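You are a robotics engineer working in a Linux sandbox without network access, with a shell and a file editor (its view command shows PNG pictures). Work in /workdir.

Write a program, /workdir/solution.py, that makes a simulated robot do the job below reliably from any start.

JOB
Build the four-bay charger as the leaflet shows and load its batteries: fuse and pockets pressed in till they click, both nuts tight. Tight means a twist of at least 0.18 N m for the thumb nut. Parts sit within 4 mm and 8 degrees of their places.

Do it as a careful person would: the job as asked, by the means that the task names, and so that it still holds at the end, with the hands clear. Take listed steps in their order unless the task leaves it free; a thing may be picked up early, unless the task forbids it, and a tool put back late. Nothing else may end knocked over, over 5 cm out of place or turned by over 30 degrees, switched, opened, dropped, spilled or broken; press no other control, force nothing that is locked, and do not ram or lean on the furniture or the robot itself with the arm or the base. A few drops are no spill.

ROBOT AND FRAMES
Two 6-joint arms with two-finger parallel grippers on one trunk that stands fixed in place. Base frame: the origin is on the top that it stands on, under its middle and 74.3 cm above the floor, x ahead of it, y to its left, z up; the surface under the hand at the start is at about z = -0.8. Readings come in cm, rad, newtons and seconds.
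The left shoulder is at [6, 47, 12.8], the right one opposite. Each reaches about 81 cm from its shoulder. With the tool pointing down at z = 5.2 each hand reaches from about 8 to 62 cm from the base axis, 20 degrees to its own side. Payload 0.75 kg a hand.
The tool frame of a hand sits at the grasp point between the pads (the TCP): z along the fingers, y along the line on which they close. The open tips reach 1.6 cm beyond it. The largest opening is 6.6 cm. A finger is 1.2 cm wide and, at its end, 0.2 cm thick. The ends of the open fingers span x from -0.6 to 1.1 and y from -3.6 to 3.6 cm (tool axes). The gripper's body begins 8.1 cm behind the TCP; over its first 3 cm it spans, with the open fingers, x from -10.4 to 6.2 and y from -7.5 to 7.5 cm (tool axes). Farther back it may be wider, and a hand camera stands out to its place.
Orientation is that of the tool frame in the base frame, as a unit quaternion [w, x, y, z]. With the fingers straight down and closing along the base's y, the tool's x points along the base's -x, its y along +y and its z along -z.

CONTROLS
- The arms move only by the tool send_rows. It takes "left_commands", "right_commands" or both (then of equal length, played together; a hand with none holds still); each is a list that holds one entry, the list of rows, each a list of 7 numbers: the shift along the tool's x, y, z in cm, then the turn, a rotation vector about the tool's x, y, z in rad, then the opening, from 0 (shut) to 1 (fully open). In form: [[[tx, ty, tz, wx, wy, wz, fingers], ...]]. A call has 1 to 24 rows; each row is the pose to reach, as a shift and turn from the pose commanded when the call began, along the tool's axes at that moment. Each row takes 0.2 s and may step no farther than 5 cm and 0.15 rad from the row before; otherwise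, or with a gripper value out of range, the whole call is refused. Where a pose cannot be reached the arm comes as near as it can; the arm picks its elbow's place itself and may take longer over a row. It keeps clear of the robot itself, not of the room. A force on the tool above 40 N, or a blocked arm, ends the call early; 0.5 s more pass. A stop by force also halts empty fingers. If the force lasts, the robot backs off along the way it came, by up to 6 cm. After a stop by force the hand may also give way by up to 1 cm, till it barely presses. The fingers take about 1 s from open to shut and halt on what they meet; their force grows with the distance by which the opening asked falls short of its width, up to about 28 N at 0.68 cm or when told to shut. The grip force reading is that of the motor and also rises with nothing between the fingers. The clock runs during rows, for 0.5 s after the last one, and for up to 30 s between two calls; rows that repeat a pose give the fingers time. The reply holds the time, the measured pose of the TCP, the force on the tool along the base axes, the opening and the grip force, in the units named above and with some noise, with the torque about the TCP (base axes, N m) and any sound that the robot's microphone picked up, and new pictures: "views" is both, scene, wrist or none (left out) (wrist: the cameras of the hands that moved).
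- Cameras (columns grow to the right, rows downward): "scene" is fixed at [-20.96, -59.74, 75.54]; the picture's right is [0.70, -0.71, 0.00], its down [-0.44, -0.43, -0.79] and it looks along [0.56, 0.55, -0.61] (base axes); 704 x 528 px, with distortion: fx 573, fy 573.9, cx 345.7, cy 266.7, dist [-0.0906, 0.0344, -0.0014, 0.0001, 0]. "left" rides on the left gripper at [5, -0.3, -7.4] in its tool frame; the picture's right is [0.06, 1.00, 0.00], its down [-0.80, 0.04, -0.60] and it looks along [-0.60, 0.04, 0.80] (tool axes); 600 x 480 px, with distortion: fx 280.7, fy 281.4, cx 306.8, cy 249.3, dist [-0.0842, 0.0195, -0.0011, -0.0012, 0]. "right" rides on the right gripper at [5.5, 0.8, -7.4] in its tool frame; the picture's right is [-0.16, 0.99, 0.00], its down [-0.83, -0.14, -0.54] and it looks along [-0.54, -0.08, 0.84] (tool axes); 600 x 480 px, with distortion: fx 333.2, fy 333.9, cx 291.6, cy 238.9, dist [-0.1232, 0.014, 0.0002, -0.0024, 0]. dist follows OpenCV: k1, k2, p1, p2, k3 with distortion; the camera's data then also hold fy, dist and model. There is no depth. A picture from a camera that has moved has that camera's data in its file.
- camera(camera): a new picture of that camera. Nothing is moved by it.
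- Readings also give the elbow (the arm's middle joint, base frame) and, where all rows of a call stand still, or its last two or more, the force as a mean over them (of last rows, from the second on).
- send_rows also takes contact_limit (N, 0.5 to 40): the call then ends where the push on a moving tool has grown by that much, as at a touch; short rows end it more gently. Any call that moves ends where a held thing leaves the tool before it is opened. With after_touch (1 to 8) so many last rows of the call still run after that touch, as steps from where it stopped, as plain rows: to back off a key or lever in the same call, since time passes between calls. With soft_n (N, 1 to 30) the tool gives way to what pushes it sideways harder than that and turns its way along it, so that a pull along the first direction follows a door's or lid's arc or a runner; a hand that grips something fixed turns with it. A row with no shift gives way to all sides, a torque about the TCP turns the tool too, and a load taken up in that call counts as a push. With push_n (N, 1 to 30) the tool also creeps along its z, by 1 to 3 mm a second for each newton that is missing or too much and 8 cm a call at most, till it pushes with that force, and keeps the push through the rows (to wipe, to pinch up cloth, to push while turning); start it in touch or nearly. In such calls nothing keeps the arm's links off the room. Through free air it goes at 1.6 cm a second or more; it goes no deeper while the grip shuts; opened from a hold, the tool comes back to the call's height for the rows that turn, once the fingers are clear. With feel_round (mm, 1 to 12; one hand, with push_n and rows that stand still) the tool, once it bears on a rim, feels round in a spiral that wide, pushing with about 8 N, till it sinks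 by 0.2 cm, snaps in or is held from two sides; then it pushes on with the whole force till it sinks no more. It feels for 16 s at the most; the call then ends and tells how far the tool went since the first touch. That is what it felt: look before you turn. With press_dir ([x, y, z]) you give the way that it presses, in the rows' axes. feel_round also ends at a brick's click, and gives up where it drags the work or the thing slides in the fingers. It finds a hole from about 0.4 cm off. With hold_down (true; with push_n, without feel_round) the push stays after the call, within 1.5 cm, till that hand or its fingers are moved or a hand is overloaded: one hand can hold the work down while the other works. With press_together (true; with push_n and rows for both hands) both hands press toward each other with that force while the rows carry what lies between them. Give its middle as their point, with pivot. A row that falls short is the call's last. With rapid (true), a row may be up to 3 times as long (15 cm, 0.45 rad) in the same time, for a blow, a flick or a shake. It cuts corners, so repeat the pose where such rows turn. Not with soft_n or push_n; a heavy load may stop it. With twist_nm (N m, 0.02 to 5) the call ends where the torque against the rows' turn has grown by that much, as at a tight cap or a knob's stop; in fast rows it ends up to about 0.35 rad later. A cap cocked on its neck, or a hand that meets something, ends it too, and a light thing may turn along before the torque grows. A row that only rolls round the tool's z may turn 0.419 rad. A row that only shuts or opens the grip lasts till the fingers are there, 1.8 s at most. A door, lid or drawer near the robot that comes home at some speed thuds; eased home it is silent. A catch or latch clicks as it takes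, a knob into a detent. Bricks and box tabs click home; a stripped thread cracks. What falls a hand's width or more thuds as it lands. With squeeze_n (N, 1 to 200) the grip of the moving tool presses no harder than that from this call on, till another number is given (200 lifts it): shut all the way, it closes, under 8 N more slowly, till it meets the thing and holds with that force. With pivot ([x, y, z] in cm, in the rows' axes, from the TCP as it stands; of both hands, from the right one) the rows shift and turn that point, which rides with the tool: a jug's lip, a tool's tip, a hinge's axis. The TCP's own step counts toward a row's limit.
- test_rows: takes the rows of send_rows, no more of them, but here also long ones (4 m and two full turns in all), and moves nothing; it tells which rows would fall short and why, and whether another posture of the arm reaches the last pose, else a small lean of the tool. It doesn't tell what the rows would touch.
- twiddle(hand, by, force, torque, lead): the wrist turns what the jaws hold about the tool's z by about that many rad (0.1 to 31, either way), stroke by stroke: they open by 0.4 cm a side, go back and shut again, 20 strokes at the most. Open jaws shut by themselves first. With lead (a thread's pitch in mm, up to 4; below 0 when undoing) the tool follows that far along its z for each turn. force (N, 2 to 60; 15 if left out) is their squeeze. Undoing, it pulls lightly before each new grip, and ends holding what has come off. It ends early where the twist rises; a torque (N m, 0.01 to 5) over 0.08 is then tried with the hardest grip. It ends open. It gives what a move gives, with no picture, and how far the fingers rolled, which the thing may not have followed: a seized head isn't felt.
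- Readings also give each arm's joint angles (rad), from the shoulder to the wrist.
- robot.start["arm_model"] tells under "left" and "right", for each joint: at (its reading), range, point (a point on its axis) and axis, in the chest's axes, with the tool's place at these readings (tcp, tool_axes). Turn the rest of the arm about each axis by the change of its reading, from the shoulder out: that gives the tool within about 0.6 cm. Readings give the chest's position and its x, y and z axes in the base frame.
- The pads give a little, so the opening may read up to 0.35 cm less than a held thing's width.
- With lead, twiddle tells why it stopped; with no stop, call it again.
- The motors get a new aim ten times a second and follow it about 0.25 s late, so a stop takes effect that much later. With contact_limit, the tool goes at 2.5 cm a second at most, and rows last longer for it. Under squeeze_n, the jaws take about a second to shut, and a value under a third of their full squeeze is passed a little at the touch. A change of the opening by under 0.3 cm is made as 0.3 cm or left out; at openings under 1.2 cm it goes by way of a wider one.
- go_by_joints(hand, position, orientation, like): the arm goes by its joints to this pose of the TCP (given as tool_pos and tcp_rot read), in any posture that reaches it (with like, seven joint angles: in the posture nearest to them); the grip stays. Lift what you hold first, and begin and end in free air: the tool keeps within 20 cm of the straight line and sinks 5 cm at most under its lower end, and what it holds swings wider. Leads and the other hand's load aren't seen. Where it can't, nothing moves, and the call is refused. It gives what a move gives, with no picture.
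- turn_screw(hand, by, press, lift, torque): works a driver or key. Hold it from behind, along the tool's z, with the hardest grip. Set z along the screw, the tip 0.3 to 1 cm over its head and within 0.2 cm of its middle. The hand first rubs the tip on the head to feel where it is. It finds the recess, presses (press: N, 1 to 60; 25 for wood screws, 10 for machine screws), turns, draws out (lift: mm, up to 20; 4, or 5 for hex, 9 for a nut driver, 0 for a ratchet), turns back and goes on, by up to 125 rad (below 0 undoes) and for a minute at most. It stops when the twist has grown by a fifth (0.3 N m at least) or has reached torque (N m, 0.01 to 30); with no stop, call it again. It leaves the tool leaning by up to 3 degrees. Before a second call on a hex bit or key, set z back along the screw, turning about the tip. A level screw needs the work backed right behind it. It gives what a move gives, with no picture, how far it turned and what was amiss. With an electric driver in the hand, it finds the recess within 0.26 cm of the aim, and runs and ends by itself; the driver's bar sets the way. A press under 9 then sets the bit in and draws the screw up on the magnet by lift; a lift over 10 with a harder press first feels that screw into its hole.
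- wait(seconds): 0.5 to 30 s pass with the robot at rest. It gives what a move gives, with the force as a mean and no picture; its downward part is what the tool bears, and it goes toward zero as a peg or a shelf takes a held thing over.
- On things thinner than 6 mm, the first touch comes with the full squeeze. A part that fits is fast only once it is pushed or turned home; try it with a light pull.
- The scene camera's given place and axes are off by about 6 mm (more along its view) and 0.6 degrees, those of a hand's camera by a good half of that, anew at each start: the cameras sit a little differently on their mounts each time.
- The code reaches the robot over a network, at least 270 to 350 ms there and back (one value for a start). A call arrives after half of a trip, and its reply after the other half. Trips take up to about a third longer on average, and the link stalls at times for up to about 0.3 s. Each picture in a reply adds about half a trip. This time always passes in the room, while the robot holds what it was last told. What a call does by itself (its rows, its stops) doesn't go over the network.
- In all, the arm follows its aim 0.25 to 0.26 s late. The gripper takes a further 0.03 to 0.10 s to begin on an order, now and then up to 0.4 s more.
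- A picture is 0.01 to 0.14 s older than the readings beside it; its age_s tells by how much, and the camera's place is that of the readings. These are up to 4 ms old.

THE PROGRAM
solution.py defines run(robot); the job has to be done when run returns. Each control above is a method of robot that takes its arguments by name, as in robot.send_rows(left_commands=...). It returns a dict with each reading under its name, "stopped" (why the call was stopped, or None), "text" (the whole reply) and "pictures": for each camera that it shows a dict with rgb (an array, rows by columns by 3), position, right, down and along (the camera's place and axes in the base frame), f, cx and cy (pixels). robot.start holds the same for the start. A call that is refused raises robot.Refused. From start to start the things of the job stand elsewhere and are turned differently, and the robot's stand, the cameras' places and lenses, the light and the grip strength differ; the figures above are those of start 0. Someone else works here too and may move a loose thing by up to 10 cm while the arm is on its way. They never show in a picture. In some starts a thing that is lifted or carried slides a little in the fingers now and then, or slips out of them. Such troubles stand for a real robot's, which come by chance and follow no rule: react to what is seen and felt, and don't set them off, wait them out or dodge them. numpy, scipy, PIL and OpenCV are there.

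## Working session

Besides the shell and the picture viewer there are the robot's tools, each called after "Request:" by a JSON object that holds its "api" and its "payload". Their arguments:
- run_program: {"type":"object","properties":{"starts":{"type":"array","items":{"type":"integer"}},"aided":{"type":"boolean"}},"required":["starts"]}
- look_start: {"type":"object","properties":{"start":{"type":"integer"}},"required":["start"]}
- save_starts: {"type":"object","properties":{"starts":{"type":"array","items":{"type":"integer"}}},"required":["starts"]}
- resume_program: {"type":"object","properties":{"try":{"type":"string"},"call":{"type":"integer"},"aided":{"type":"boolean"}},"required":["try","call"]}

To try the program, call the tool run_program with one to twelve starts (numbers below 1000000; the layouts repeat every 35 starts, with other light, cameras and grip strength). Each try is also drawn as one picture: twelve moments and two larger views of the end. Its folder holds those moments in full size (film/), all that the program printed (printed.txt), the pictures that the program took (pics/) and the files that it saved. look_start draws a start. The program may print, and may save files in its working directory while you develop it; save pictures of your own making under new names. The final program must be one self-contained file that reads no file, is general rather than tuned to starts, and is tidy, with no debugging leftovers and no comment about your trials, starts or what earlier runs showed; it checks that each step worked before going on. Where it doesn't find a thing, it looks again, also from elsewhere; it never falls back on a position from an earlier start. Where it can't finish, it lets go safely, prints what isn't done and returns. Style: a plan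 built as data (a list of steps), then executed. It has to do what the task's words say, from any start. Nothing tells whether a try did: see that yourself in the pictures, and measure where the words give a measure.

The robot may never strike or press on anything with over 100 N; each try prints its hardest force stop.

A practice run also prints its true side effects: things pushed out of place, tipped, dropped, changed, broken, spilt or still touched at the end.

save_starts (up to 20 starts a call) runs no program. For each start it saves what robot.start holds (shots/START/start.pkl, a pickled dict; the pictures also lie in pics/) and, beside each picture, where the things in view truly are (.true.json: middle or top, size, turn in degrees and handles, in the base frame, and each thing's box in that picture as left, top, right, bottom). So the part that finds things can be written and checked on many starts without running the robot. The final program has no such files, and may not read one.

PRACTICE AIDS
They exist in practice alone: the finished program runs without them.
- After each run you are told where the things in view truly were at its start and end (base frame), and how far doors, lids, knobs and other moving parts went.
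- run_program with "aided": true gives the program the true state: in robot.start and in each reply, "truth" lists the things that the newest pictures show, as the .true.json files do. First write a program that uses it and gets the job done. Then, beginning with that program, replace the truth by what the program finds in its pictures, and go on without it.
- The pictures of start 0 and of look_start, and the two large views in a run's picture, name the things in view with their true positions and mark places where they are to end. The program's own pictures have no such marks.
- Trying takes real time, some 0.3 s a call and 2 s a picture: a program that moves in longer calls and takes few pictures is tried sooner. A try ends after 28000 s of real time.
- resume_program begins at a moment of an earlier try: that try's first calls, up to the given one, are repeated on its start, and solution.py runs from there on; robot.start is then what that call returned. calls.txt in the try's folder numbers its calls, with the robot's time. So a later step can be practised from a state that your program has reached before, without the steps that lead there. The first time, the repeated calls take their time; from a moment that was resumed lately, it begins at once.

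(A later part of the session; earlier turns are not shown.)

```bash
cd /workdir; cat src/l_survey.py src/n_run.py src/k_grips.py
```

```text
# --------------------------------------------------------------------------
# Looking round the bench
# --------------------------------------------------------------------------

class Lookout:
    """Moves the hand cameras about to find things."""

    def __init__(self, world):
        self.world, self.rig = world, world.rig

    def park(self, arm):
        home = HOME - 0.1 * np.sign(arm.chain.shoulder[1]) * np.eye(6)[0]
        if stride(arm.joints.true, home) > 6:
            arm.travel(home, self.world.clutter(arm, arm.held))

    def go(self, arm, angles):
        self.park(self.rig.other(arm))
        arm.travel(angles, self.world.clutter(arm, arm.held))

    def tour(self, arm, points, distances, count):
        """Views of the points from several sides."""
        self.park(self.rig.other(arm))
        window = Window(arm, arm.fingers_seen(FULL_OPENING))
        return self.visit(arm, covering_views(arm, window, points, distances, self.world.clutter(arm), count))

    def visit(self, arm, stops):
        arm.opening, views = FULL_OPENING, []
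        for angles in stops:
            try:
                arm.travel(angles, self.world.clutter(arm))
                views.append(arm.look())
            except Trouble as trouble:
                print(f"One view is left out: {trouble}.")
        return views

    def look_across(self, arm, thing, count, reserved=()):
        """Low views of a thing's broad side, from outside the balls that are reserved for the other arm."""
        window, model = Window(arm, arm.fingers_seen(FULL_OPENING)), thing.kind.model
        points = thing.body.points(self.rig.random.choice(thing.kind.shell, 16))
        across = thing.pose[:3, np.argmin((model.high - model.low)[:2])] * (not thing.kind.round)
        return self.visit(arm, side_views(arm, window, points, across, self.world.clutter(arm, None, reserved),
                                          self.world.clutter(arm, thing), count))

    def sweep(self, count):
        """Views of the whole bench."""
        views = []
        for arm in self.rig.free_arms:
            ys = range(-6, 70, 4) if arm.side == "left" else range(-54, 8, 4)
            points = [(x, y, 2.0) for x in range(0, 68, 4) for y in ys if x > 15 or not 37 < abs(y) < 58]
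            views += self.tour(arm, np.array(points), (25, 40), count)
        return views

    def nearest_arm(self, spot):
        return min(self.rig.free_arms, key=lambda arm: norm(arm.chain.shoulder - spot) + 0.3 * norm(arm.tool.pose[:3, 3] - spot))

    def look_about(self, spot):
        """Views of the bench round a spot, and the corners of that area."""
        corners = np.clip(spot[:2] + [[-16], [16]], *BENCH)
        points = [(x, y, 2.0) for x, y in itertools.product(*np.linspace(corners[0] + 4, corners[1] - 4, 7).T)]
        return self.tour(self.nearest_arm(spot), np.array(points), (22, 32), 7), corners

    def study(self, thing, guesses):
        """Looks at a thing from several sides; returns whether it is found near one of the guesses."""
        arm, points, views = self.nearest_arm(thing.body.middle), thing.body.points(thing.kind.shell), []
        if len(self.rig.free_arms) == 2:
            views = self.tour(arm, points, np.array([13, 20]) + thing.body.radius, 2)
        return self.world.study(thing, views + self.look_across(arm, thing, 5 - len(views)), guesses)

    def find_work(self):
        world = self.world
        views, corners = self.look_about(world.chassis.body.middle)
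        world.chassis.frame.loosen(SHOVED)
        if len(world.calibrate(views, 0.52)) < 2:
            world.follow_work(views, corners)
            world.calibrate(views, 0.45)

    def find(self, kind, hint, least):
        """Looks for a missing thing: about the hint, then all over the bench, then about the likeliest spots."""
        world, missing, spots = self.world, self.world.missing(kind), [None] if hint is None else [hint, None]
        while spots and not any(thing.found for thing in missing):
            spot = spots.pop(0)
            views, corners = (self.sweep(12), BENCH) if spot is None else self.look_about(spot)
            finds = world.usual_finds(kind, views, corners)
            finds += world.fallen(missing[0], views, world.perches(kind, corners))
            world.accept(finds, least)
            for thing in set(missing) - set(world.missing(kind)):
                world.read_marks(thing, views)
            if spot is None:
                places = np.array([find.pose[:3, 3] for find in finds])
                spots += list(distinct(places, np.array([find.score for find in finds]), np.eye(3) / 10, 2))

    def survey(self):
        """Calibrates the arms on the chassis, finds the parts and maps what else stands about."""
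        world, belief = self.world, self.rig.belief
        views = self.sweep(15)
        world.spot_chassis(views)
        for arm in self.rig.arms[::-1]:
            views += self.tour(arm, world.chassis.body.points(CHASSIS.middles), (22, 40), 5)
        unknown = belief.covariance.copy()
        world.calibrate(views, 0.58)
        belief.covariance = 0.3 * unknown
        world.calibrate(views, 0.58)
        world.place_studs()
        for kinds in ([COVER, CARD_RACK, PACK_RACK], [PACK, CARD], [HOLDER, SUPPLY, FAN, CAPACITOR, FUSE, POCKET, NUT]):
            world.accept([find for kind in kinds for find in world.usual_finds(kind, views, BENCH)])
        for pack in world.present(PACK):
            world.read_marks(pack, views)
        world.map_terrain(views)



def tidy_up(lookout, fitting):
    """Sets down what a hand still holds, and takes both hands away."""
    for arm in sorted(lookout.rig.arms, key=lambda one: not one.held) * 3:
        try:
            if arm.held:
                fitting.put_away()
            arm.rise(lookout.world.clutter(arm))
            lookout.park(arm)
        except FAULTS as trouble:
            print(f"While tidying up: {trouble}.")


def run(robot):
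    lookout, fitting, done = Lookout(World(Rig(robot))), None, 0
    try:
        lookout.survey()
        for step in PLAN:
            fitting = Fitting(lookout, step)
            fitting.run()
            done += 1
        print("The charger is built and loaded.")
    except FAULTS as trouble:
        print(f"Stopped: {trouble}.  Not fitted: {', '.join(step.kind.name for step in PLAN[done:])}.")
    tidy_up(lookout, fitting)
# --------------------------------------------------------------------------
# Choosing grips, and places to set a thing down for a new grip
# --------------------------------------------------------------------------

PINCH = np.array([0.28, 0.0, 1.35])    # the point between the fingertips, in the tool's frame
BACK_OFF = 5.0                         # cm along the fingers from where a thing is looked at to its grip
STEEPEST = 72 * DEG                    # how far the fingers may lean from the vertical

# Where the fingertips may pinch: point, closing axis, width, and how unwelcome that grip is.
PINCH_SITES = {
    CARD: [((0, 0, 2.8), X, 0.8, 0), ((0, 0, 3.3), X, 0.8, 0.4), ((0, 0, 0.6), X, 0.7, 2)]
    + [((x, 0, 0.6), Y, 4.6, 3) for x in (-0.25, 0, 0.25)] + [((0, y, 2.4), X, 0.16, 2) for y in (-1.8, 1.8)]
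    + [((x, 0, z), Y, 4.6, 6) for x in (-0.3, 0.3) for z in (2.0, 3.2)],
    SUPPLY: [((x, 0, 2.1), Y, 4.0, abs(x) / 2) for x in (-2.8, -1.5, 0, 1.5, 2.8)]
    + [((x, 0, 1.7), Z, 3.4, 1) for x in (-2.5, 0, 2.5)],
    FAN: [((0, 0, 2.8), Y, 4.0, 0), ((0, 0, 3.1), X, 1.2, 0.5), ((0, 0, 2.0), X, 1.2, 2)]
    + [((x, 0, 2.0), axis, 4.0, 1.5) for x in (-0.2, 0.2) for axis in (Y, Z)],
    CAPACITOR: [((0, 0, 2.5), X, 2.0, 0), ((0, 0, 1.7), X, 2.0, 1.5), ((0, 0, 1.75), Z, 3.5, 3)],
    FUSE: [((0, y, 2.4), X, 0.84, 1.6 * y ** 2) for y in (-1.0, -0.6, 0, 0.6, 1.0)]
    + [((x, y, 1.69), Z, 3.38, 0) for x in (-0.3, 0.3) for y in (-0.5, 0.5)]
    + [((x, 0, 2.4), Y, 2.9, 0) for x in (-0.3, 0.3)],
    COVER: [((0, 0, 6.2), Y, 1.23, 0)],
    NUT: [((0, 0, 0.8), X, 2.33, 0), ((0, 0, 1.15), X, 2.33, 1.5), ((0, 0, 0.8), Z, 1.6, 3)],
    POCKET: [((x, 0, 2.2), Y, 2.27, abs(x) / 2) for x in (-2.4, -1.6, -0.8, 0, 0.8, 1.6, 2.4)]
    + [((x, 0, 1.715), Z, 3.43, abs(x) / 8) for x in (-2.0, -1.0, 0, 1.0, 2.0)],
    PACK: [((0, 0, 5.7), Y, 1.46, 0)] + [((0, 0, z), X, 5.9, 4) for z in (2.5, 3.7, 5.0)]
    + [((x, 0, z), Y, 1.46, 3) for x in (-1.6, 1.6) for z in (1.5, 3.7, 5.7)],
}


@dataclass
class Move:
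    """One carry: the arm, the tool's pose in the thing's frame, the width held, and where the thing goes."""
    arm: Arm
    grip: np.ndarray
    width: float
    target: np.ndarray
    cost: float
    final: bool
    skew: float    # rad by which the pads stand askew to the faces that they shut on


class Grips:
    """All the grips on a kind of thing."""

    def __init__(self, kind, size, arm):
        own, found = Clutter([boxes_at(np.eye(4), kind.middles * size, kind.halves * size)]), []
        for point, axis, width, cost in PINCH_SITES[kind]:
            start = X if abs(axis[2]) > 0.9 else -Z
            for closing, pitch in itertools.product((axis, -axis), np.arange(0, 360, 7.5) * DEG):
                along = rot(axis * pitch) @ start
                grip = pose(np.array(point) * size, np.stack([np.cross(closing, along), closing, along], 1))
                found.append((grip @ pose(-PINCH * (kind is not NUT, 1, 1)), width * size, cost))
        found = [(twin @ grip, width, cost) for grip, width, cost in found
                 if own.gaps(placed_balls(grip, arm.hand_balls(width + 0.8))).min() > 0.1
                 for twin in kind.twins[:6 if kind.round else 1]]
        self.poses, self.widths, self.costs = (np.array(column) for column in zip(*found))
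        self.skews = np.zeros(len(found))

    def add(self, poses, widths, skew=0.0):
        """Grips that serve for the first carry alone."""
        self.poses, self.widths = np.concatenate([self.poses, poses]), np.append(self.widths, widths)
        self.costs, self.skews = np.append(self.costs, [np.inf] * len(poses)), np.append(self.skews, [skew] * len(poses))


def stances(kind):
    """The poses, for size 1, in which a thing stands on a floor, each with the slope at which it would tip."""
    found = []
    for turn in FACES_DOWN[:1] if kind is COVER else FACES_DOWN:
        corners = (kind.model.corners - kind.model.middle) @ rot(turn).T
        height = -corners[:, 2].min()
        sole = corners[corners[:, 2] < 0.05 - height, :2]
        found.append((pose(height * Z, rot(turn)) @ pose(-kind.model.middle),
                      max(min(sole.max(0).min(), -sole.min(0).max()) / height, 0.17 * kind.round)))
    return found


class Planner:
    """Finds the next carry that brings a thing toward its seat."""

    HOPELESS = 20

    def __init__(self, world, thing, shunned=(), askew=False):
        self.world, self.thing, self.arms = world, thing, world.rig.arms
        self.grips = Grips(thing.kind, world.belief.size, self.arms[0])
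        self.clutter = world.clutter(but=thing)
        self.beside = Clutter([self.clutter.boxes], terrain=self.clutter.terrain)
        holders = np.array([arm.held is thing for arm in self.arms])
        if holders.any():
            self.grips.add([inverse(thing.frame.local.value)], self.arms[holders.argmax()].width)
            self.taking = np.where(holders[:, None] & np.isinf(self.grips.costs), 0.0, np.inf)
        else:
            sunk = max(world.floor - thing.body.points(thing.kind.model.corners)[:, 2].min(), 0)
            unwelcome = np.append(self.grips.costs, self.add_skewed() if askew else [])
            self.taking = self.costs(shifted(thing.pose, sunk * Z)[None], 3.0)[:, 0] + unwelcome
        for move in shunned:
            self.taking[self.arms.index(move.arm)] += 1.5 * (np.abs(self.grips.poses - move.grip).max((1, 2)) < 0.3)

    def add_skewed(self):
        """Adds grips from above that lean sideways, for a thing that no square grip gets at; returns their costs."""
        grips, costs = self.grips, []
        steep = np.flatnonzero((self.thing.pose @ grips.poses)[:, 2, 2] < -0.8)
        for skew in np.array([-17, -10, 10, 17]) * DEG:
            lean = pose(PINCH - 0.1 * Z, rot(skew * X)) @ pose(-PINCH)
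            grips.add(grips.poses[steep] @ lean, grips.widths[steep] + 0.4 * abs(skew), skew)
            costs += list(grips.costs[steep] + 10 * abs(skew))
        return costs

    def costs(self, places, lift, wanted=None, steepest=STEEPEST):
        """How awkward each grip is for each arm (arm x place x grip); infinite where it cannot be done."""
        tilts = np.arccos(np.clip(-places[:, 2, :3] @ self.grips.poses[:, :3, 2].T, -1, 1))
        costs, daring = np.full((2, *tilts.shape), np.inf), 0.25 * self.world.terrain.doubt
        for number, arm in enumerate(self.arms):
            place, grip = np.nonzero((tilts < steepest) & (True if wanted is None else np.isfinite(wanted[number])))
            at = places[place] @ self.grips.poses[grip]
            angles = arm.chain.solve(np.array([at, at @ pose(-BACK_OFF * Z), shifted(at, lift * Z)]))
            room = arm.chain.room(angles - arm.joints.offset.value).min(0)
            swing = np.abs(angles - angles[0]).max((0, 2))
            for width in np.unique(self.grips.widths):
                some = np.flatnonzero((room > 0.08) & (swing < 0.6) & (np.abs(angles[0, :, 3]) < 2.0)
                                      & (self.grips.widths[grip] == width))
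                hand = arm.hand_balls(min(width + 0.9, FULL_OPENING))
                balls = np.concatenate([placed_balls(at[some], hand), arm.limb_balls(angles[0, some])], 1)
                spare = ((self.clutter.gaps(balls) + 0.05 + daring) / (0.12 + 0.25 * balls[..., 3])).min(1)
                some, spare = some[spare > 1], spare[spare > 1]
                clear = (arm.gaps(angles[1:, some], self.clutter, width + 0.9, loaded=False) > 0.3 - daring).all(0)
                some, spare = some[clear], spare[clear]
                balls = placed_balls(at[some], hand)
                cramping, crowding = self.cramping(balls), 0.3 / np.clip(self.beside.gaps(balls).min(1), 0.25, 1.2)
                costs[number, place[some], grip[some]] = (
                    (tilts[place[some], grip[some]] / (45 * DEG)) ** 2 + 1.5 / np.minimum(spare, 2.4)
                    + 0.1 / np.minimum(room[some], 0.4) + swing[some] + 0.2 * angles[0, some, 3] ** 2
                    + (norm(at[some, :3, 3] - arm.chain.shoulder) / 70) ** 4 + crowding - 0.25
                    + (cramping if wanted is None else np.where(cramping > 0, np.inf, 0)))
        return costs

    def move(self, totals, places, final=False):
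        """The cheapest carry with a grip that the robot will take."""
        while True:
            arm, place, grip = np.unravel_index(np.argmin(totals), totals.shape)
            move = Move(self.arms[arm], self.grips.poses[grip], self.grips.widths[grip], places[place],
                        totals[arm, place, grip], final, self.grips.skews[grip])
            tool = self.thing.pose @ move.grip
            cramped = self.cramping(placed_balls(tool, move.arm.hand_balls(FULL_OPENING))) > 0
            if np.isinf(move.cost) or move.arm.held or not cramped or move.arm.may_reach(tool):
                return move
            totals[arm, :, grip] = self.taking[arm, grip] = np.inf

    def cramping(self, balls):
        """By how much the balls are nearer than 4 cm to the robot's feet."""
        return Clutter.FAR - Clutter([self.world.feet]).gaps(balls + (0, 0, 0, 4 - Clutter.FAR)).min(-1)

    def stopovers(self, count):
        """Random poses in which the thing stands on a free part of the bench, and how unwelcome they are."""
        kind, size, random = self.thing.kind, self.world.belief.size, self.world.rig.random
        steady = [(pose(where[:3, 3] * size, where[:3, :3]), slope) for where, slope in stances(kind) if slope > 0.16]
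        chosen = random.integers(len(steady), size=8 * count)
        floors = np.tile(pose(self.world.floor * Z), (len(chosen), 1, 1))
        floors[:, :2, 3] = random.uniform((8, -36), (52, 50), (len(chosen), 2))
        floors[:, :3, :3] = spins(2, random.uniform(0, 2 * math.pi, len(chosen)))
        places, slopes = floors @ np.array([steady[k][0] for k in chosen]), np.array([steady[k][1] for k in chosen])
        free = self.beside.gaps(placed_balls(places, dots(kind.shell * size))).min(1) > 2.5
        costs = 0.3 / slopes + norm((places - self.thing.pose)[:, :3, 3]) / 80
        return places[free][:count], costs[free][:count]

    def detour(self, onward):
        """The best carry to a stopover; where no grip leads on, it had best stand upright in the middle."""
        places, wobbles = self.stopovers(900)
        setting = self.taking[:, None] + self.costs(places, 3.0, self.taking) + wobbles[:, None]
        remaining = self.HOPELESS + norm(places[:, :2, 3] - (25, 0)) / 5 + 4 * (1 - places[:, 2, 2])
        useful = np.isfinite(setting).any((0, 2))
        leading_on = (onward[:, None] + self.costs(places[useful], 3.0, onward)).min((0, 2))
        remaining[useful] = np.minimum(remaining[useful], leading_on)
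        return self.move(setting + remaining[:, None], places)

    def plan(self, seats, lift, steepest):
        """The first carry of the best way to one of the seats; failing that, a carry to a more open place."""
        seating = np.where(self.grips.skews, np.inf, 1.5 * self.costs(seats, lift, steepest=steepest))
        best = self.move(self.taking[:, None] + seating, seats, final=True)
        for enough in (9, 14, 16, self.HOPELESS, self.HOPELESS):
            if best.cost > enough and np.isfinite(seating).any() and np.isfinite(self.taking).any():
                best = min(best, self.detour(seating.min(1) + self.grips.costs), key=lambda move: move.cost)
        return best
```

```bash
cd /workdir; cat src/j_world.py src/f_clutter.py
```

```text
# --------------------------------------------------------------------------
# The things on the bench
# --------------------------------------------------------------------------

FEET_MARGIN = 0.8    # cm that the robot keeps off the tall parts of its own body at the least
LEAFLET_LEAN = 30 * DEG
UNMAPPED = [(80, 0, 60, 300, 0, 34), (90, 0, 50, 300, 0, 200), (35, -90, 70, 56, 0, 24)]
RESTING = spread((0.25, 0.25, 0.1), (0.5, 0.5, 3))    # how well a thing that has just been found is known
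SHOVED = spread((0.4, 0.4, 0), (0, 0, 2))             # and the work, after it may have been pushed
RACKS = {CARD: (CARD_RACK, 3.6, 0), PACK: (PACK_RACK, 4.6, QUARTER)}    # rack, pitch of its slots, turn in a slot


class Thing:
    def __init__(self, kind, belief):
        self.kind, self.belief = kind, belief
        self.found = self.fast = self.fitted = False
        self.frame = Frame(belief, belief.table, np.eye(4), np.zeros((6, 6)))

    @property
    def pose(self):
        return self.frame.pose

    @property
    def body(self):
        return Body(self.kind.model, self.pose, self.belief.size)

    @property
    def boxes(self):
        return boxes_at(self.pose, self.kind.middles * self.belief.size, self.kind.halves * self.belief.size)


def nearest_twin(thing, where):
    """Of the poses that look like the given one, the one that is least turned from the thing's."""
    return min(where @ thing.kind.twins, key=lambda twin: norm(between(thing.pose, twin)[3:]))


class World:
    KIT = {CHASSIS: 1, COVER: 1, PACK: 4, PACK_RACK: 1, CARD: 4, CARD_RACK: 1, SUPPLY: 1, POCKET: 4, FAN: 1,
           CAPACITOR: 1, FUSE: 1, NUT: 2, HOLDER: 1, STUD: 2}

    def __init__(self, rig):
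        self.rig, self.belief = rig, rig.belief
        self.things = [Thing(kind, self.belief) for kind, count in self.KIT.items() for _ in range(count)]
        self.chassis, self.cover = self.things[:2]
        self.terrain = None
        self.feet = np.vstack([upright_boxes(np.eye(4), TRUNK)]
                              + [upright_boxes(pose(arm.chain.shoulder * (1, 1, 0)), ARM_FOOT) for arm in rig.arms])

    @property
    def floor(self):
        return self.belief.table.pose[2, 3]

    @property
    def work(self):
        """What shows of the charger."""
        return self.cover if self.cover.fitted else self.chassis

    @property
    def shapeless(self):
        """What stands about and has no model."""
        return Clutter([self.feet], terrain=self.terrain)

    def bodies(self, *but):
        return [thing.body for thing in self.things if thing.found and thing not in but]

    def clutter(self, arm=None, but=None, reserved=()):
        """What is in the way; with an arm given, the other arm too.  Before the bench is mapped, all that is low."""
        others = [other.balls(other.joints.true) for other in self.rig.arms if arm and other is not arm]
        boxes = [self.feet + FEET_MARGIN * (self.feet[:, 5:6] > 1.5) * np.eye(16)[6]]
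        boxes += [ball_boxes(balls) for balls in (*others, *reserved)]
        if not self.terrain:
            return Clutter(boxes + [upright_boxes(np.eye(4), UNMAPPED)], 10.0)
        boxes += [thing.boxes for thing in self.things if thing.found and thing is not but]
        return Clutter(boxes, self.floor, self.terrain)

    def map_terrain(self, views):
        """Maps what is neither a known thing nor the robot.  What reaches to the back is a leaning leaflet."""
        cells = Terrain.CELLS
        heights = carve(views, self.bodies(), cells, self.floor) - 1.5
        solid = ndimage.median_filter(heights, 3) > 3
        behind = np.cumsum(np.cumprod(solid[::-1], 0)[::-1], 0) * (np.abs(cells[..., 1]) < 58)
        leaflet = ndimage.maximum_filter(behind, (7, 1)) > 0
        heights = np.where(leaflet, np.minimum(heights, behind / math.tan(LEAFLET_LEAN)), heights)
        ground = np.concatenate([cells, np.full_like(cells, (self.floor + 0.5, 0))], -1)
        known = Clutter([thing.boxes for thing in self.things if thing.found]).gaps(ground)
        heights[(known < np.where(behind > 0, 1.0, 1.8)) | (heights < 1)] = 0
        heights[(Clutter([self.feet]).gaps(ground) < 2.5) | ((cells[..., 0] < 18) & (heights > 12))] = 0
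        patches, _ = ndimage.label(heights > 0)
        heights[np.bincount(patches.ravel())[patches] < 4] = 0
        heights[-1] = 40
        self.terrain = Terrain(heights, self.floor)

    def sight(self, view, thing, least, fewest):
        """Fits a thing to a view; the filter learns from the fit if it is good.  Returns the fit or None."""
        belief, arm = self.belief, view.arm
        relative, jacobian = belief.relation(arm.camera, thing.frame)
        jacobian = np.vstack([jacobian, np.eye(1, Belief.ROOM)])
        guess, radius = Body(thing.kind.model, relative, belief.size), thing.kind.model.radius
        others = [body.seen_from(arm.camera.pose) for body in self.bodies(thing) + view.other_fingers]
        others = view.fingers + nearby(guess, others)
        slack = np.diag([0.012] * 3 + [0.012 / radius] * 3 + [0.025 / radius]) ** 2
        result = fit(view.picture, guess, 2 * jacobian @ belief.covariance @ jacobian.T + slack, others, rivals=4)
        if result.match < least or result.points < fewest:
            return None
        belief.learn(jacobian, *result.told(guess, slack))
        return result

    def calibrate(self, views, least):
        """Learns the errors of the arms and the place of the work from those of the views that show it."""
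        stands = [(arm.joints.read, arm.joints.load) for arm in self.rig.arms]
        corners = self.chassis.body.points(CHASSIS.middles)
        shares = [np.mean(view.window.margins(carry(inverse(view.pose), corners)) > 0) for view in views]
        waiting, used = [views[k] for k in np.argsort(shares)[::-1] if shares[k] > 0.4], []
        for view in waiting * 2:
            view.arm.stand(view.angles, view.load)
            if view not in used and self.sight(view, self.work, least, 150):
                used.append(view)
        for arm, stand in zip(self.rig.arms, stands):
            arm.stand(*stand)
        return used

    def spot_chassis(self, views):
        """Finds the chassis before the arms are calibrated, in one view at a time."""
        middle = np.array([[28.0, y, 0.0] for y in (-10, 0, 10, 20)])
        for view in sorted(views, key=lambda one: -one.window.margins(carry(inverse(one.pose), middle)).sum()):
            for score, where in USUAL_RESTS[CHASSIS].candidates([view], BENCH, self.floor, self.belief.size, 1):
                guess = Body(CHASSIS.model, where, self.belief.size).seen_from(view.pose)
                if score > 0.45 and fit(view.picture, guess, np.pad(spread(1.2, 3), (0, 1)), view.fingers).match > 0.6:
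                    self.chassis.frame.put(self.belief.table, where, spread((2, 2, 0), (0, 0, 4)))
                    self.chassis.found = self.chassis.fitted = True
                    return
        raise Trouble("the chassis is not to be seen")

    def place_studs(self):
        for stud, place in zip(self.missing(STUD), STUDS):
            where = self.chassis.pose @ pose(np.append(place, PLATE + COVER_TOP) * self.belief.size)
            stud.frame.put(self.chassis.frame, where, spread((0.12, 0.12, 0.03), 0))
            stud.found = stud.fitted = True

    def lose(self, thing):
        """The thing is not where it was thought to be; that place is kept as a hint."""
        thing.frame.attach(self.belief.table)
        thing.found = False

    def fallen(self, thing, views, spots):
        """Where a thing that may lie in any way could be, with its middle near one of the spots."""
        kind, size, bodies = thing.kind, self.belief.size, self.bodies(thing)
        traces = [Traces(view, bodies + view.other_fingers, self.shapeless) for view in views]
        return [scrutinise(kind, where, size, witnesses(Body(kind.model, where, size), views, bodies, 6), self.floor)
                for where in hunt(kind, size, traces, spots, self.floor, 4)]

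    def study(self, thing, views, guesses):
        """Finds out how a thing sits, which may be raised or tilted."""
        witnessed = witnesses(thing.body, views, self.bodies(thing), 5)
        finds = [examine(thing.kind, where, self.belief.size, witnessed[::order], level)
                 for where in guesses for order, level in ((1, True), (1, False), (-1, False))]
        if views and all(find.score < SURE for find in finds):
            finds += self.fallen(thing, views, thing.body.points(thing.kind.shell))
        best = max(finds, key=lambda find: find.score)
        if best.score > DOUBTFUL:
            thing.frame.put(thing.frame.parent, nearest_twin(thing, best.pose), spread(0.1, 1.5))
        return best.score > DOUBTFUL

    def follow_work(self, views, corners):
        """Finds the chassis, or the cover on it, after it has been moved; what is fitted goes along."""
        top, size = self.work, self.belief.size
        loose = [thing.body for thing in self.things if thing.found and not thing.fitted]
        for _, where in USUAL_RESTS[top.kind].candidates(views, corners, top.pose[2, 3], size, 3):
            find = examine(top.kind, where, size, witnesses(Body(top.kind.model, where, size), views, loose, 5))
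            if find.score > DOUBTFUL:
                moved = nearest_twin(top, find.pose) @ inverse(top.pose)
                slid = nudge(between(self.chassis.pose, moved @ self.chassis.pose) * (1, 1, 0, 0, 0, 1))
                self.chassis.frame.put(self.belief.table, self.chassis.pose @ slid, SHOVED)
                return

    def perches(self, kind, corners):
        """Points within the corners at which the middle of a thing could be that rests on something."""
        grid = np.stack(np.meshgrid(*(np.arange(low, high, 0.6) for low, high in np.transpose(corners)),
                                    self.floor + np.arange(0.4, 17, 0.6)), -1).reshape(-1, 3)
        known = Clutter([thing.boxes for thing in self.things if thing.found], self.floor)
        grid = grid[known.gaps(dots(grid) + (0, 0, 0, kind.model.radius)) < 0.3]
        return grid[self.shapeless.gaps(dots(grid)) > 0.3]

    def missing(self, kind):
        return [thing for thing in self.things if thing.kind is kind and not thing.found]

    def taken(self, kind, where, sure=False):
        """Whether a thing at that pose would stand in something else; one that is surely seen may be in the work."""
        hosts = {thing.kind for thing in self.things if sure and thing.fitted} - {kind} | set(RACKS.get(kind, ())[:1])
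        boxes = [self.feet] + [thing.boxes for thing in self.things if thing.found and thing.kind not in hosts]
        core = carry(where, (0.6 * kind.shell + 0.4 * kind.model.middle) * self.belief.size)
        return Clutter(boxes).gaps(dots(core)).min() < 0

    def rack_places(self, kind, slots):
        """The poses of a thing that stands in its rack, so many pitches from the middle."""
        rack_kind, pitch, turn = RACKS.get(kind, (None, 0, 0))
        return [rack.pose @ pose(np.array([slot * pitch, 0, RACK_FLOOR]) * self.belief.size, rot(turn * Z))
                for rack in self.present(rack_kind) for slot in slots]

    def in_slot(self, thing):
        return any(norm((place - thing.pose)[:3, 3]) < 0.7 for place in self.rack_places(thing.kind, SLOTS))

    def guesses(self, rest, views, corners):
        """Poses worth trying for a thing: in and between the slots of its rack, then what looks like it from above."""
        yield from self.rack_places(rest.kind, (*SLOTS, -1, 0, 1))
        for _, where in rest.candidates(views, corners, self.floor, self.belief.size, 200):
            yield where

    def present(self, kind):
        return [thing for thing in self.things if thing.kind is kind and thing.found]

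    def usual_finds(self, kind, views, corners):
        """Where the missing things of a kind could be, if they lie in their usual way."""
        size, rest, wanted, finds = self.belief.size, USUAL_RESTS[kind], len(self.missing(kind)), []
        for where in self.guesses(rest, views, corners):
            sure = [Body(kind.model, find.pose, size) for find in finds if find.score > SURE]
            if len(sure) >= wanted or len(finds) >= wanted + 10:
                break
            body = Body(kind.model, where, size)
            if self.taken(kind, where) or any(norm(body.middle - other.middle) < 1.5 for other in sure):
                continue
            witnessed = witnesses(body, views, self.bodies(), 5)
            find = examine(kind, where, size, witnessed)
            if find.score > DOUBTFUL / 2 and rest.yaws[-1] > math.pi:
                other = examine(kind, swung(Body(kind.model, find.pose, size), math.pi * Z), size, witnessed)
                find = max(find, other, key=lambda one: one.score)
            finds.append(find)
        return finds

    def accept(self, finds, least=DOUBTFUL):
        """Takes the best of the finds for the missing things.  A fan, which looks the same on each of its edges,
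        is taken to have turned no more than it must have."""
        for find in sorted(finds, key=lambda one: -one.score):
            if find.score > least and not self.taken(find.kind, find.pose, find.score > SURE):
                body = Body(find.kind.model, find.pose, self.belief.size)
                alike = [swung(body, k * QUARTER * find.pose[:3, 0]) for k in range(4 if find.kind is FAN else 1)]
                for thing in self.missing(find.kind)[:1]:
                    where = min(alike, key=lambda one: norm(between(thing.pose, nearest_twin(thing, one))[3:]))
                    thing.frame.put(self.belief.table, where, RESTING)
                    thing.found = True
                    self.terrain = self.terrain and self.terrain.without(thing.boxes)

    def read_marks(self, thing, views):
        """Settles which way round a thing is; returns whether that is as it was thought."""
        witnessed, size, same = witnesses(thing.body, views, self.bodies(thing), 16), self.belief.size, True
        for evidence, axis, height in MARKS.get(thing.kind, ()):
            swap = pose(height * size * Z, rot(math.pi * axis)) @ pose(-height * size * Z)
            if evidence(Body(thing.kind.model, thing.pose @ swap, size), witnessed) > evidence(thing.body, witnessed):
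                thing.frame.relabel(swap)
                same = False
        return same
# --------------------------------------------------------------------------
# Keeping clear of things
# --------------------------------------------------------------------------

def boxes_at(where, middles, halves, rounding=0.0):
    """Rows of (middle, half sides, rounding, axes) for boxes given in the frame `where`."""
    count = len(middles)
    return np.hstack([carry(where, middles), np.broadcast_to(halves, (count, 3)),
                      np.broadcast_to(rounding, count)[:, None], np.tile(where[:3, :3].ravel(), (count, 1))])


def upright_boxes(where, bulk):
    x, y, length, width, bottom, top = np.array(bulk, float).reshape(-1, 6).T
    return boxes_at(where, np.stack([x, y, (bottom + top) / 2], 1), np.stack([length, width, top - bottom], 1) / 2)


def dots(points):
    """Points as balls without a radius."""
    return np.concatenate([points, np.zeros_like(points[..., :1])], -1)


def ball_boxes(balls):
    return boxes_at(np.eye(4), balls[:, :3], 0.0, balls[:, 3])


def placed_balls(where, balls):
    """Balls given in a frame, for one pose of that frame or for many."""
    middles = balls[:, :3] @ np.swapaxes(where[..., :3, :3], -1, -2) + where[..., None, :3, 3]
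    return np.concatenate([middles, np.broadcast_to(balls[:, 3:], (*middles.shape[:-1], 1))], -1)


def ball_gaps(first, second):
    """The least distance between two sets of balls."""
    one, other = first[..., :3], second[..., :3]
    squares = ((one ** 2).sum(-1)[..., :, None] + (other ** 2).sum(-1)[..., None, :]
               - 2 * one @ np.swapaxes(other, -1, -2))
    return (np.sqrt(np.abs(squares)) - first[..., :, None, 3] - second[..., None, :, 3]).min((-1, -2))


class Terrain:
    """Things of unknown shape, as heights over a grid of 1 cm."""

    CELLS = np.stack(np.meshgrid(np.arange(-6.0, 73), np.arange(-80.0, 76), indexing="ij"), -1)
    doubt = 0.0    # cm by which it is taken to have been mapped too large

    def __init__(self, heights, floor):
        self.origin, self.heights = np.append(self.CELLS[0, 0], floor + 0.5), heights
        free = np.arange(45) >= heights[..., None]
        self.distances = np.where(free, ndimage.distance_transform_edt(free),
                                  1 - ndimage.distance_transform_edt(~free)).astype(np.float32)

    def without(self, boxes):
        """The terrain less what a thing that is now known takes up."""
        ground = np.concatenate([self.CELLS, np.full_like(self.CELLS, (self.origin[2], 0))], -1)
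        return Terrain(self.heights * (Clutter([boxes]).gaps(ground) > 1.8), self.origin[2] - 0.5)

    def gaps(self, balls):
        places = (balls[:, :3] - self.origin).T
        return ndimage.map_coordinates(self.distances, places, order=1, mode="nearest") + self.doubt - balls[:, 3]


class Clutter:
    """Rounded boxes and terrain over a level floor."""

    FAR = 3.0

    def __init__(self, boxes, floor=-99.0, terrain=None):
        self.boxes, self.floor, self.terrain = np.concatenate(boxes).astype(np.float32), floor, terrain
        self.axes = self.boxes[:, 7:].reshape(-1, 3, 3)
        reach = (np.abs(self.axes) @ self.boxes[:, 3:6, None])[..., 0] + self.boxes[:, 6:7] + self.FAR
        self.lows, self.highs = self.boxes[:, :3] - reach, self.boxes[:, :3] + reach

    def gaps(self, balls):
        """Each ball's distance from the nearest surface, up to FAR."""
        flat = balls.reshape(-1, 4).astype(np.float32)
        gaps = np.minimum(flat[:, 2] - flat[:, 3] - self.floor, self.FAR).astype(np.float32)
        if self.terrain:
            gaps = np.minimum(gaps, self.terrain.gaps(flat))
        for first in range(0, len(flat), 20000):
            points, radii = flat[first:first + 20000, :3], flat[first:first + 20000, 3:]
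            near = np.ones((len(points), len(self.boxes)), bool)
            for axis in range(3):
                near &= points[:, axis, None] + radii > self.lows[:, axis]
                near &= points[:, axis, None] - radii < self.highs[:, axis]
            ball, which = np.nonzero(near)
            boxes = self.boxes[which, :7]
            beyond = np.abs(np.einsum("ni,nij->nj", points[ball] - boxes[:, :3], self.axes[which])) - boxes[:, 3:6]
            distance = norm(np.maximum(beyond, 0)) + np.minimum(beyond.max(1), 0)
            np.minimum.at(gaps, first + ball, distance - boxes[:, 6] - radii[ball, 0])
        return gaps.reshape(balls.shape[:-1])
```

```bash
cd /workdir; cat src/g_arm.py
```

```text
# --------------------------------------------------------------------------
# Moving an arm
# --------------------------------------------------------------------------

class Trouble(Exception):
    """Something did not go as planned."""


class Refusal(Trouble):
    """The robot did not take a call."""


FAULTS = (Trouble, ArithmeticError, LookupError, ValueError)    # the last three come from searches that find nothing
LEVERS = np.array([50, 50, 35, 22, 22, 12])    # cm that the hand goes for a radian of each joint
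HOME = np.array([0.0, -0.5, 1.8, 0.0, 1.5, 0.0])   # the arm drawn in


def stride(first, second):
    """About how far (cm) the hand goes between two sets of joint angles."""
    return norm((second - first) * LEVERS)


def fingers_at(tool, width):
    return [Body(model, tool @ pose(side * width / 2 * Y)) for side, model in FINGERS.items()]


@dataclass(eq=False)
class View:
    """A hand camera's picture and how its arm stood."""
    picture: Picture
    arm: "Arm"
    angles: np.ndarray
    width: float
    load: float

    def __post_init__(self):
        self.picture.white = table_colour(self) if self.pose[2, 3] > 20 and not self.load else self.arm.white
        self.arm.white = 0.8 * self.arm.white + 0.2 * self.picture.white
        other = self.arm.rig.other(self.arm)
        self.other_fingers = fingers_at(other.tool.pose, other.width)

    def window(self):
        return Window(self.arm, self.fingers)

    @property
    def pose(self):
        joints = self.arm.joints
        return joints.chain.tool(joints.true_for(self.angles, self.load)) @ self.arm.camera.local.value

    @property
    def fingers(self):
        return self.arm.fingers_seen(self.width)


class Arm:
    GIVE = np.array([0.0, 2.8, 2.6, 9.0, 6.0, 0.0]) * 1e-3    # rad by which a motor yields to 1 N m
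    LEAD = np.array([2.4, 3.0, 7.3, 2.5, 3.3, 3.0]) * 1e-3    # rad by which an aim must lead to beat friction
    DRAG = np.array([0.0, 1.6, 0.0, 0.0, 0.0, 0.0]) * 1e-3    # and how much more for each N m borne
    SHAKE = np.array([8, 0, 20, 12, 12, 12]) * 1e-3           # rad of a shake that frees all joints but the shoulder
    WOBBLE = spread(0.04, 0.08)                               # what the model of the arm leaves unexplained
    BERTH = 2.0                                               # cm kept from everything on the way

    def __init__(self, rig, side):
        start, belief = rig.robot.start, rig.belief
        self.rig, self.side = rig, side
        self.chain = Chain(start["arm_model"][side], np.array(start["chest position"]))
        self.joints = Joints(belief, self.chain)
        self.tool = Frame(belief, self.joints, np.eye(4), self.WOBBLE)
        self.held = None
        self.read(start)
        self.lens = Picture(start["pictures"][side])
        self.white = self.lens.white
        self.mount = inverse(self.chain.tool(self.joints.read)) @ self.lens.read_pose
        self.camera = Frame(belief, self.tool, self.mount, spread((0.35, 0.35, 0.7), 0.4))
        self.opening = self.width
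        self.guess_aim()

    # ---- readings

    def stand(self, angles, load):
        moved = stride(angles, self.joints.read)
        if moved > 0.05:
            kept = 0.8 * math.exp(-moved / 15)
            self.tool.local.value = nudge(kept * between(np.eye(4), self.tool.local.value))
            self.rig.belief.forget(self.tool.local, (1 - kept ** 2) * self.WOBBLE, kept)
        self.joints.set(angles, load)

    def refined(self, angles, point, place):
        """The joint angles nearest to the given ones at which a point of the tool is at the place read."""
        return angles + np.linalg.pinv(self.shifts(angles, point)) @ (place - carry(self.chain.tool(angles), point))

    def read(self, reply):
        angles = np.array(reply[f"{self.side}_joint angles"])[Chain.MOVING] * self.chain.signs
        load = self.held.kind.mass if self.held else 0.0
        self.stand(self.refined(angles, 0 * X, reply[f"{self.side}_tool_pos"]), load)
        self.width = reply[f"{self.side}_grip_width"]
        self.twist = -np.array(reply[f"{self.side}_wrist_torque"]) @ self.tool.pose[:3, 2]

    def guess_aim(self):
        """After a call that stopped or steered by itself, the motors' aim is only known roughly."""
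        self.lead, self.trim, self.aim_age = np.zeros(6), np.zeros(6), math.inf
        self.aim = self.aim_for(self.joints.true)

    @property
    def aim_known(self):
        """Rows count from the last aim, so small errors add up from call to call."""
        return self.aim_age < 12

    def aim_for(self, true):
        """The joint angles to ask for, so that the arm comes to rest at `true`."""
        return self.joints.reading_for(true) - self.GIVE * self.chain.torques(true, self.joints.load) + self.trim

    @property
    def friction(self):
        return self.LEAD + self.DRAG * np.abs(self.joints.torques)

    def angles_for(self, tool):
        return self.chain.solve(tool @ inverse(self.tool.local.value))

    # ---- shape

    def fingers_seen(self, width):
        """The fingers, in the camera's frame."""
        return fingers_at(inverse(self.camera.local.value), width)

    def palm_balls(self):
        return np.vstack([PALM_BALLS, [*carry(self.mount, -Z), 1.9]])

    def hand_balls(self, width):
        finger = FINGER_BALLS + (0, width / 2, 0, 0)
        return np.vstack([finger, finger * (1, -1, 1, 1), self.palm_balls()])

    def limb_balls(self, angles):
        """Balls along the upper arm (4), the forearm (7) and the wrist (2)."""
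        elbow, wrist, _, _, tool = self.chain.links(angles)
        shoulder = np.broadcast_to(self.chain.shoulder, elbow.shape)
        middles = np.concatenate([np.linspace(shoulder, elbow, 7, axis=-2)[..., 3:, :],
                                  np.linspace(elbow, wrist, 9, axis=-2)[..., 1:, :],
                                  (wrist + 4.5 * tool[..., :3, 2])[..., None, :]], -2)
        radii = np.array([5.0] * 4 + [3.0] * 3 + [3.8] * 6)[:, None]
        return np.concatenate([middles, np.broadcast_to(radii, (*middles.shape[:-1], 1))], -1)

    def load_balls(self):
        """Points on what the hand holds, in the tool's frame."""
        if not self.held:
            return np.zeros((0, 4))
        return dots(carry(self.held.frame.local.value, self.held.kind.shell * self.rig.belief.size))

    def balls(self, angles):
        return np.vstack([placed_balls(self.chain.tool(angles), self.hand_balls(self.width)), self.limb_balls(angles)])

    def gaps(self, angles, clutter, width=None, loaded=True):
        """For each set of joint angles, the arm's distance from the clutter and from itself."""
        hand = self.hand_balls(max(self.width, self.opening) if width is None else width)
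        moved = placed_balls(self.chain.tool(angles), np.vstack([hand, self.load_balls()]) if loaded else hand)
        limbs = self.limb_balls(angles)
        own = ball_gaps(moved[..., 2 * len(FINGER_BALLS):len(hand), :], limbs[..., :10, :])
        return np.minimum(clutter.gaps(np.concatenate([moved, limbs], -2)).min(-1), own)

    # ---- motion

    def call(self, control, **arguments):
        before, reply = self.width, self.rig.call(control, **arguments)
        if self.held and self.width < before - 0.3:
            self.guess_aim()
            raise Trouble("it slipped in the fingers")
        return reply

    def play(self, aims, **options):
        """Sends joint angles as rows; returns the last reply."""
        for first in range(0, len(aims), 24):
            some, origin = aims[first:first + 24], self.chain.tool(self.aim)
            fingers = float(np.clip(self.opening / FULL_OPENING, 0, 1))
            rows = [[*between(origin, tool).tolist(), fingers] for tool in self.chain.tool(np.array(some))]
            reply = self.call("send_rows", **{f"{self.side}_commands": [rows]}, **options)
            self.aim_age += 1
            for aim in some:
                self.aim, self.lead = aim, np.clip(self.lead + aim - self.aim, -self.friction, self.friction)
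            if "out of reach" in reply["text"]:
                self.guess_aim()
                raise Trouble(f"the {self.side} arm does not get there")
            if reply["stopped"] or "push_n" in options:
                self.guess_aim()
                break
        return reply

    def may_reach(self, tool):
        """Asks the robot, which keeps its hands off its own body, whether it would take a pose."""
        origin, goal = self.chain.tool(self.aim), self.chain.tool(self.aim_for(self.angles_for(tool)))
        rows = [[*between(origin, shifted(goal, height * Z)).tolist(), 0.8] for height in (12, -0.4)]
        text = self.rig.call("test_rows", **{f"{self.side}_commands": [rows]})["text"]
        return "the other arm" in text or not re.search(r"no clear posture|\(row 2: the arm would meet", text)

    def rows_along(self, corners, pace):
        """Joint angles, one set for a row, from the present aim through the corners."""
        aims = [self.aim]
        for corner in corners:
            tools = self.chain.tool(np.linspace(aims[-1], corner, 9))
            steps = 8 * np.array([between(first, second) for first, second in zip(tools, tools[1:])])
            count = int(max(norm(steps[:, :3]).max() / pace, norm(steps[:, 3:]).max() / 0.135)) + 1
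            aims += list(np.linspace(aims[-1], corner, count + 1)[1:]) + [corner]
        return aims[1:-1]

    def renew_aim(self):
        """Tells the arm a whole pose again, so that its aim is known."""
        self.guess_aim()
        tool = self.chain.tool(self.aim)
        like = np.insert(self.aim * self.chain.signs, 2, 0.0)
        try:
            reply = self.call("go_by_joints", hand=self.side, position=tool[:3, 3].tolist(), like=like.tolist(),
                              orientation=np.roll(Rotation.from_matrix(tool[:3, :3]).as_quat(), 1).tolist())
            self.aim_age = math.inf if reply["stopped"] else 0
        except Refusal:
            pass

    def route(self, goal, clutter):
        """Corners of a clear way to the goal, from a roadmap whose edges are checked when needed."""
        ends, random = np.array([self.joints.true, goal]), self.rig.random
        allowed = self.gaps(ends, clutter) - 0.15

        def clear(angles):
            needed = np.minimum(self.BERTH, (allowed + 0.08 * stride(angles[:, None], ends)).min(1))
            return self.gaps(angles, clutter) >= needed

        def passable(first, second):
            line = np.linspace(first, second, int(stride(first, second) / 1.5) + 3)
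            return clear(line[1::4]).all() and clear(line).all()

        if passable(*ends):
            return [goal]
        for count, scatter in ((40, 1.0), (100, 6.0), (200, 14.0)):
            shares = np.clip(random.uniform(-0.4, 1.4, (count, 1)), 0, 1)
            tools = self.chain.tool(ends[0] + shares * (ends[1] - ends[0]))
            lifts = random.uniform(0.05, 1, (count, 1))
            tools[:, :3, 3] += lifts * (22 * Z + scatter * random.normal(size=(count, 3)))
            nodes = self.chain.solve(tools)
            nodes[::3, 3:] = (ends[0] + shares * (ends[1] - ends[0]))[::3, 3:]
            nodes[1::3, 3:5] += random.random((len(nodes[1::3]), 1)) * ((0, 1.3) - nodes[1::3, 3:5])
            nodes[::4, 1:3] += random.random((len(nodes[::4]), 1)) * (HOME[1:3] - nodes[::4, 1:3])
            nodes = np.clip(nodes, self.chain.low + 0.05, self.chain.high - 0.05)
            nodes = np.vstack([ends, nodes[clear(nodes)]])
            lengths, checked = stride(nodes[:, None], nodes) + 3, set()
            for _ in range(150):
                before = dijkstra(lengths, indices=1, return_predecessors=True)[1]
                if before[0] < 0:
                    break
                way = [0]
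                while way[-1] != 1:
                    way.append(before[way[-1]])
                for edge in zip(way, way[1:]):
                    if edge not in checked and not passable(*nodes[list(edge)]):
                        lengths[edge] = lengths[edge[::-1]] = 0
                        lengths[[node for node in edge if node > 1]] *= 1.15
                        break
                    checked.add(edge)
                else:
                    return list(nodes[way[1:]])
        raise Trouble(f"the {self.side} arm finds no clear way")

    def travel(self, goal, clutter):
        """Goes round the clutter to the given joint angles."""
        self.trim = np.zeros(6)
        for corner in self.route(goal, clutter):
            if not self.aim_known and self.gaps(self.joints.true, clutter) > 1.5:
                self.renew_aim()
            rows = self.rows_along([self.aim_for(corner)], 2.5 if self.held else 3.5)
            eased = rows[:-1] + [0.3 * ([self.aim] + rows)[-2] + 0.7 * rows[-1], rows[-1]]
            reply = self.play(eased)
            if reply["stopped"] or stride(self.joints.true, corner) > 5:
                self.guess_aim()
                raise Trouble(f"the {self.side} arm was held up on its way ({reply['stopped']})")

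    def glide(self, tool, pace=1.0, **options):
        """Moves the tool straight to a pose, leading each joint by what its friction takes."""
        here = self.tool.pose
        step = between(here, tool)
        count = int(max(norm(step[:3]) / pace, norm(step[3:]) / 0.08)) + 1
        course = self.angles_for(np.array([here @ nudge(step * k / count) for k in range(count + 1)]))
        course = np.clip(np.unwrap(course, axis=0), self.chain.low - 0.02, self.chain.high + 0.02)
        lead, aims = self.lead, []
        for before, angles in zip(course, course[1:]):
            lead = np.where(np.abs(angles - course[0]) > 1e-3, np.sign(angles - before) * self.friction, lead)
            aims.append(self.aim_for(angles) + lead)
        return self.play(self.rows_along(aims[:1], 4.0) + aims[1:], **options)

    def rise(self, clutter):
        """Goes up, or back along the fingers, as far as that is clear and within reach."""
        here = self.tool.pose
        ways = [unit(Z - lean * here[:3, 2]) * far for far in (6, 3) for lean in ((0, 1) if self.held else (9, 1, 0))]
        for way in ways if here[2, 3] < 20 else ():
            course = self.angles_for(np.array([shifted(here, way * share) for share in np.linspace(0, 1, 7)]))
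            gaps = self.gaps(course, clutter, loaded=False)
            if self.chain.room(course).min() > 0 and gaps.min() > min(gaps[0] - 0.1, 0.5):
                self.glide(shifted(here, way), 0.7)
                return

    def shifts(self, angles, point):
        """How a point of the tool moves in the base frame with each joint: 3 x 6."""
        return self.chain.tool(angles)[:3, :3] @ (adjoint(pose(-point)) @ self.chain.jacobian(angles))[:3]

    def poised(self, tool, point, height):
        """The joint angles from which the shoulder alone lowers the point by `height` and the tool into its pose."""
        angles = self.angles_for(tool)
        angles[1] += height / self.shifts(angles, point)[2, 1]
        return angles

    def astray(self, goal, point):
        """By how much (cm) the point would pass beside its goal if the shoulder alone went on."""
        shifts, miss = self.shifts(goal, point), goal - self.joints.true
        way = shifts @ miss
        twist = (self.chain.axes(goal)[1].T @ miss)[2]
        return math.hypot(norm(way - shifts[:, 1] * way[2] / shifts[2, 1]), 2 * twist)

    def settle(self, goal, point, tolerance):
        """Lets the joints swing out about the goal, where friction would hold them short of it."""
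        for count in range(10):
            if self.astray(goal, point) < tolerance * (1 + 0.1 * count):
                break
            aim = self.aim_for(goal)
            self.play([aim - share * self.SHAKE for share in (1, -0.8, 0.64, -0.5, 0.4, -0.3, 0.2, -0.1, 0)])
            self.trim += (goal - self.joints.true) * (self.SHAKE > 0) / (1.5 + 0.5 * count)

    def dip(self, point, depth, stir=0.0):
        """Lowers the point by the shoulder alone, which keeps it in line; the wrist may stir it round meanwhile."""
        shifts = self.shifts(self.joints.true, point)
        shares = np.linspace(0, 1, 24 if stir else int(depth / 0.25) + 2)[:, None]
        aims = self.aim + (self.friction[1] - self.lead[1] - shares * depth / shifts[2, 1]) * np.eye(6)[1]
        if stir:
            swings = (stir / norm(shifts[:, 3:5].T) + self.LEAD[3:5]) * 2 * np.sqrt(shares * (1 - shares))
            aims[:, 3:5] += swings * np.cos(8 * math.pi * shares + (0, QUARTER))
        self.play(list(aims))

    def roll(self, turn, **options):
        """Turns the last joint alone."""
        shares = np.linspace(0, 1, int(abs(turn) / 0.25) + 2)[1:, None]
        return self.play(list(self.aim + shares * turn * np.eye(6)[5]), **options)

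    def free_rolls(self, angles, clutter):
        """The ends of the widest range, up to half a turn, through which the last joint can turn there."""
        rolled = np.tile(angles, (31, 1))
        rolled[:, 5] = np.linspace(self.chain.low[5] + 0.15, self.chain.high[5] - 0.15, len(rolled))
        gaps = clutter.gaps(placed_balls(self.chain.tool(rolled), self.palm_balls())).min(1)
        runs, _ = ndimage.label(gaps > gaps.max() - 1.5)
        first, last = rolled[runs == np.bincount(runs)[1:].argmax() + 1, 5][[0, -1]]
        spare = max(last - first - 3.0, 0) / 2
        return first + spare, last - spare

    def push(self, force, **options):
        """Creeps straight down till the tool presses with that force, then relaxes."""
        reply = self.play([self.aim] * 6, push_n=force, press_dir=(-self.tool.pose[2, :3]).tolist(), **options)
        self.renew_aim()
        return reply

    def relax(self):
        """Aims at where the arm is, so that it presses on nothing."""
        self.play([self.aim_for(self.joints.true)])
        self.lead = np.zeros(6)

    def set_opening(self, opening):
        """Moves the fingers.  Their jolt frees the joints, which would creep on if they were still led."""
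        if stride(0, self.lead) > 0.3:
            self.play([self.aim - self.lead])
        self.opening = opening
        self.play([self.aim] * 2)

    def look(self):
        picture = Picture(self.call("camera", camera=self.side)["pictures"][self.side])
        self.stand(self.refined(self.joints.read, self.mount[:3, 3], picture.read_pose[:3, 3]), self.joints.load)
        return View(picture, self, self.joints.read, self.width, self.joints.load)


class Rig:
    """The robot's two arms and the filter that they share."""

    def __init__(self, robot):
        self.robot, self.belief, self.random = robot, Belief(), np.random.default_rng(0)
        self.arms, self.clicks = [Arm(self, side) for side in ("left", "right")], 0

    def call(self, control, **arguments):
        try:
            reply = getattr(self.robot, control)(**arguments)
        except self.robot.Refused as refusal:
            raise Refusal(f"{control} was refused ({refusal})") from refusal
        self.clicks += bool(re.search(r"heard:.*(click|snap)", reply.get("text", "")))
        for arm in self.arms:
            if f"{arm.side}_joint angles" in reply:
                arm.read(reply)
        return reply

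    @property
    def free_arms(self):
        return [arm for arm in self.arms if not arm.held]

    def other(self, arm):
        return self.arms[arm is self.arms[0]]
```

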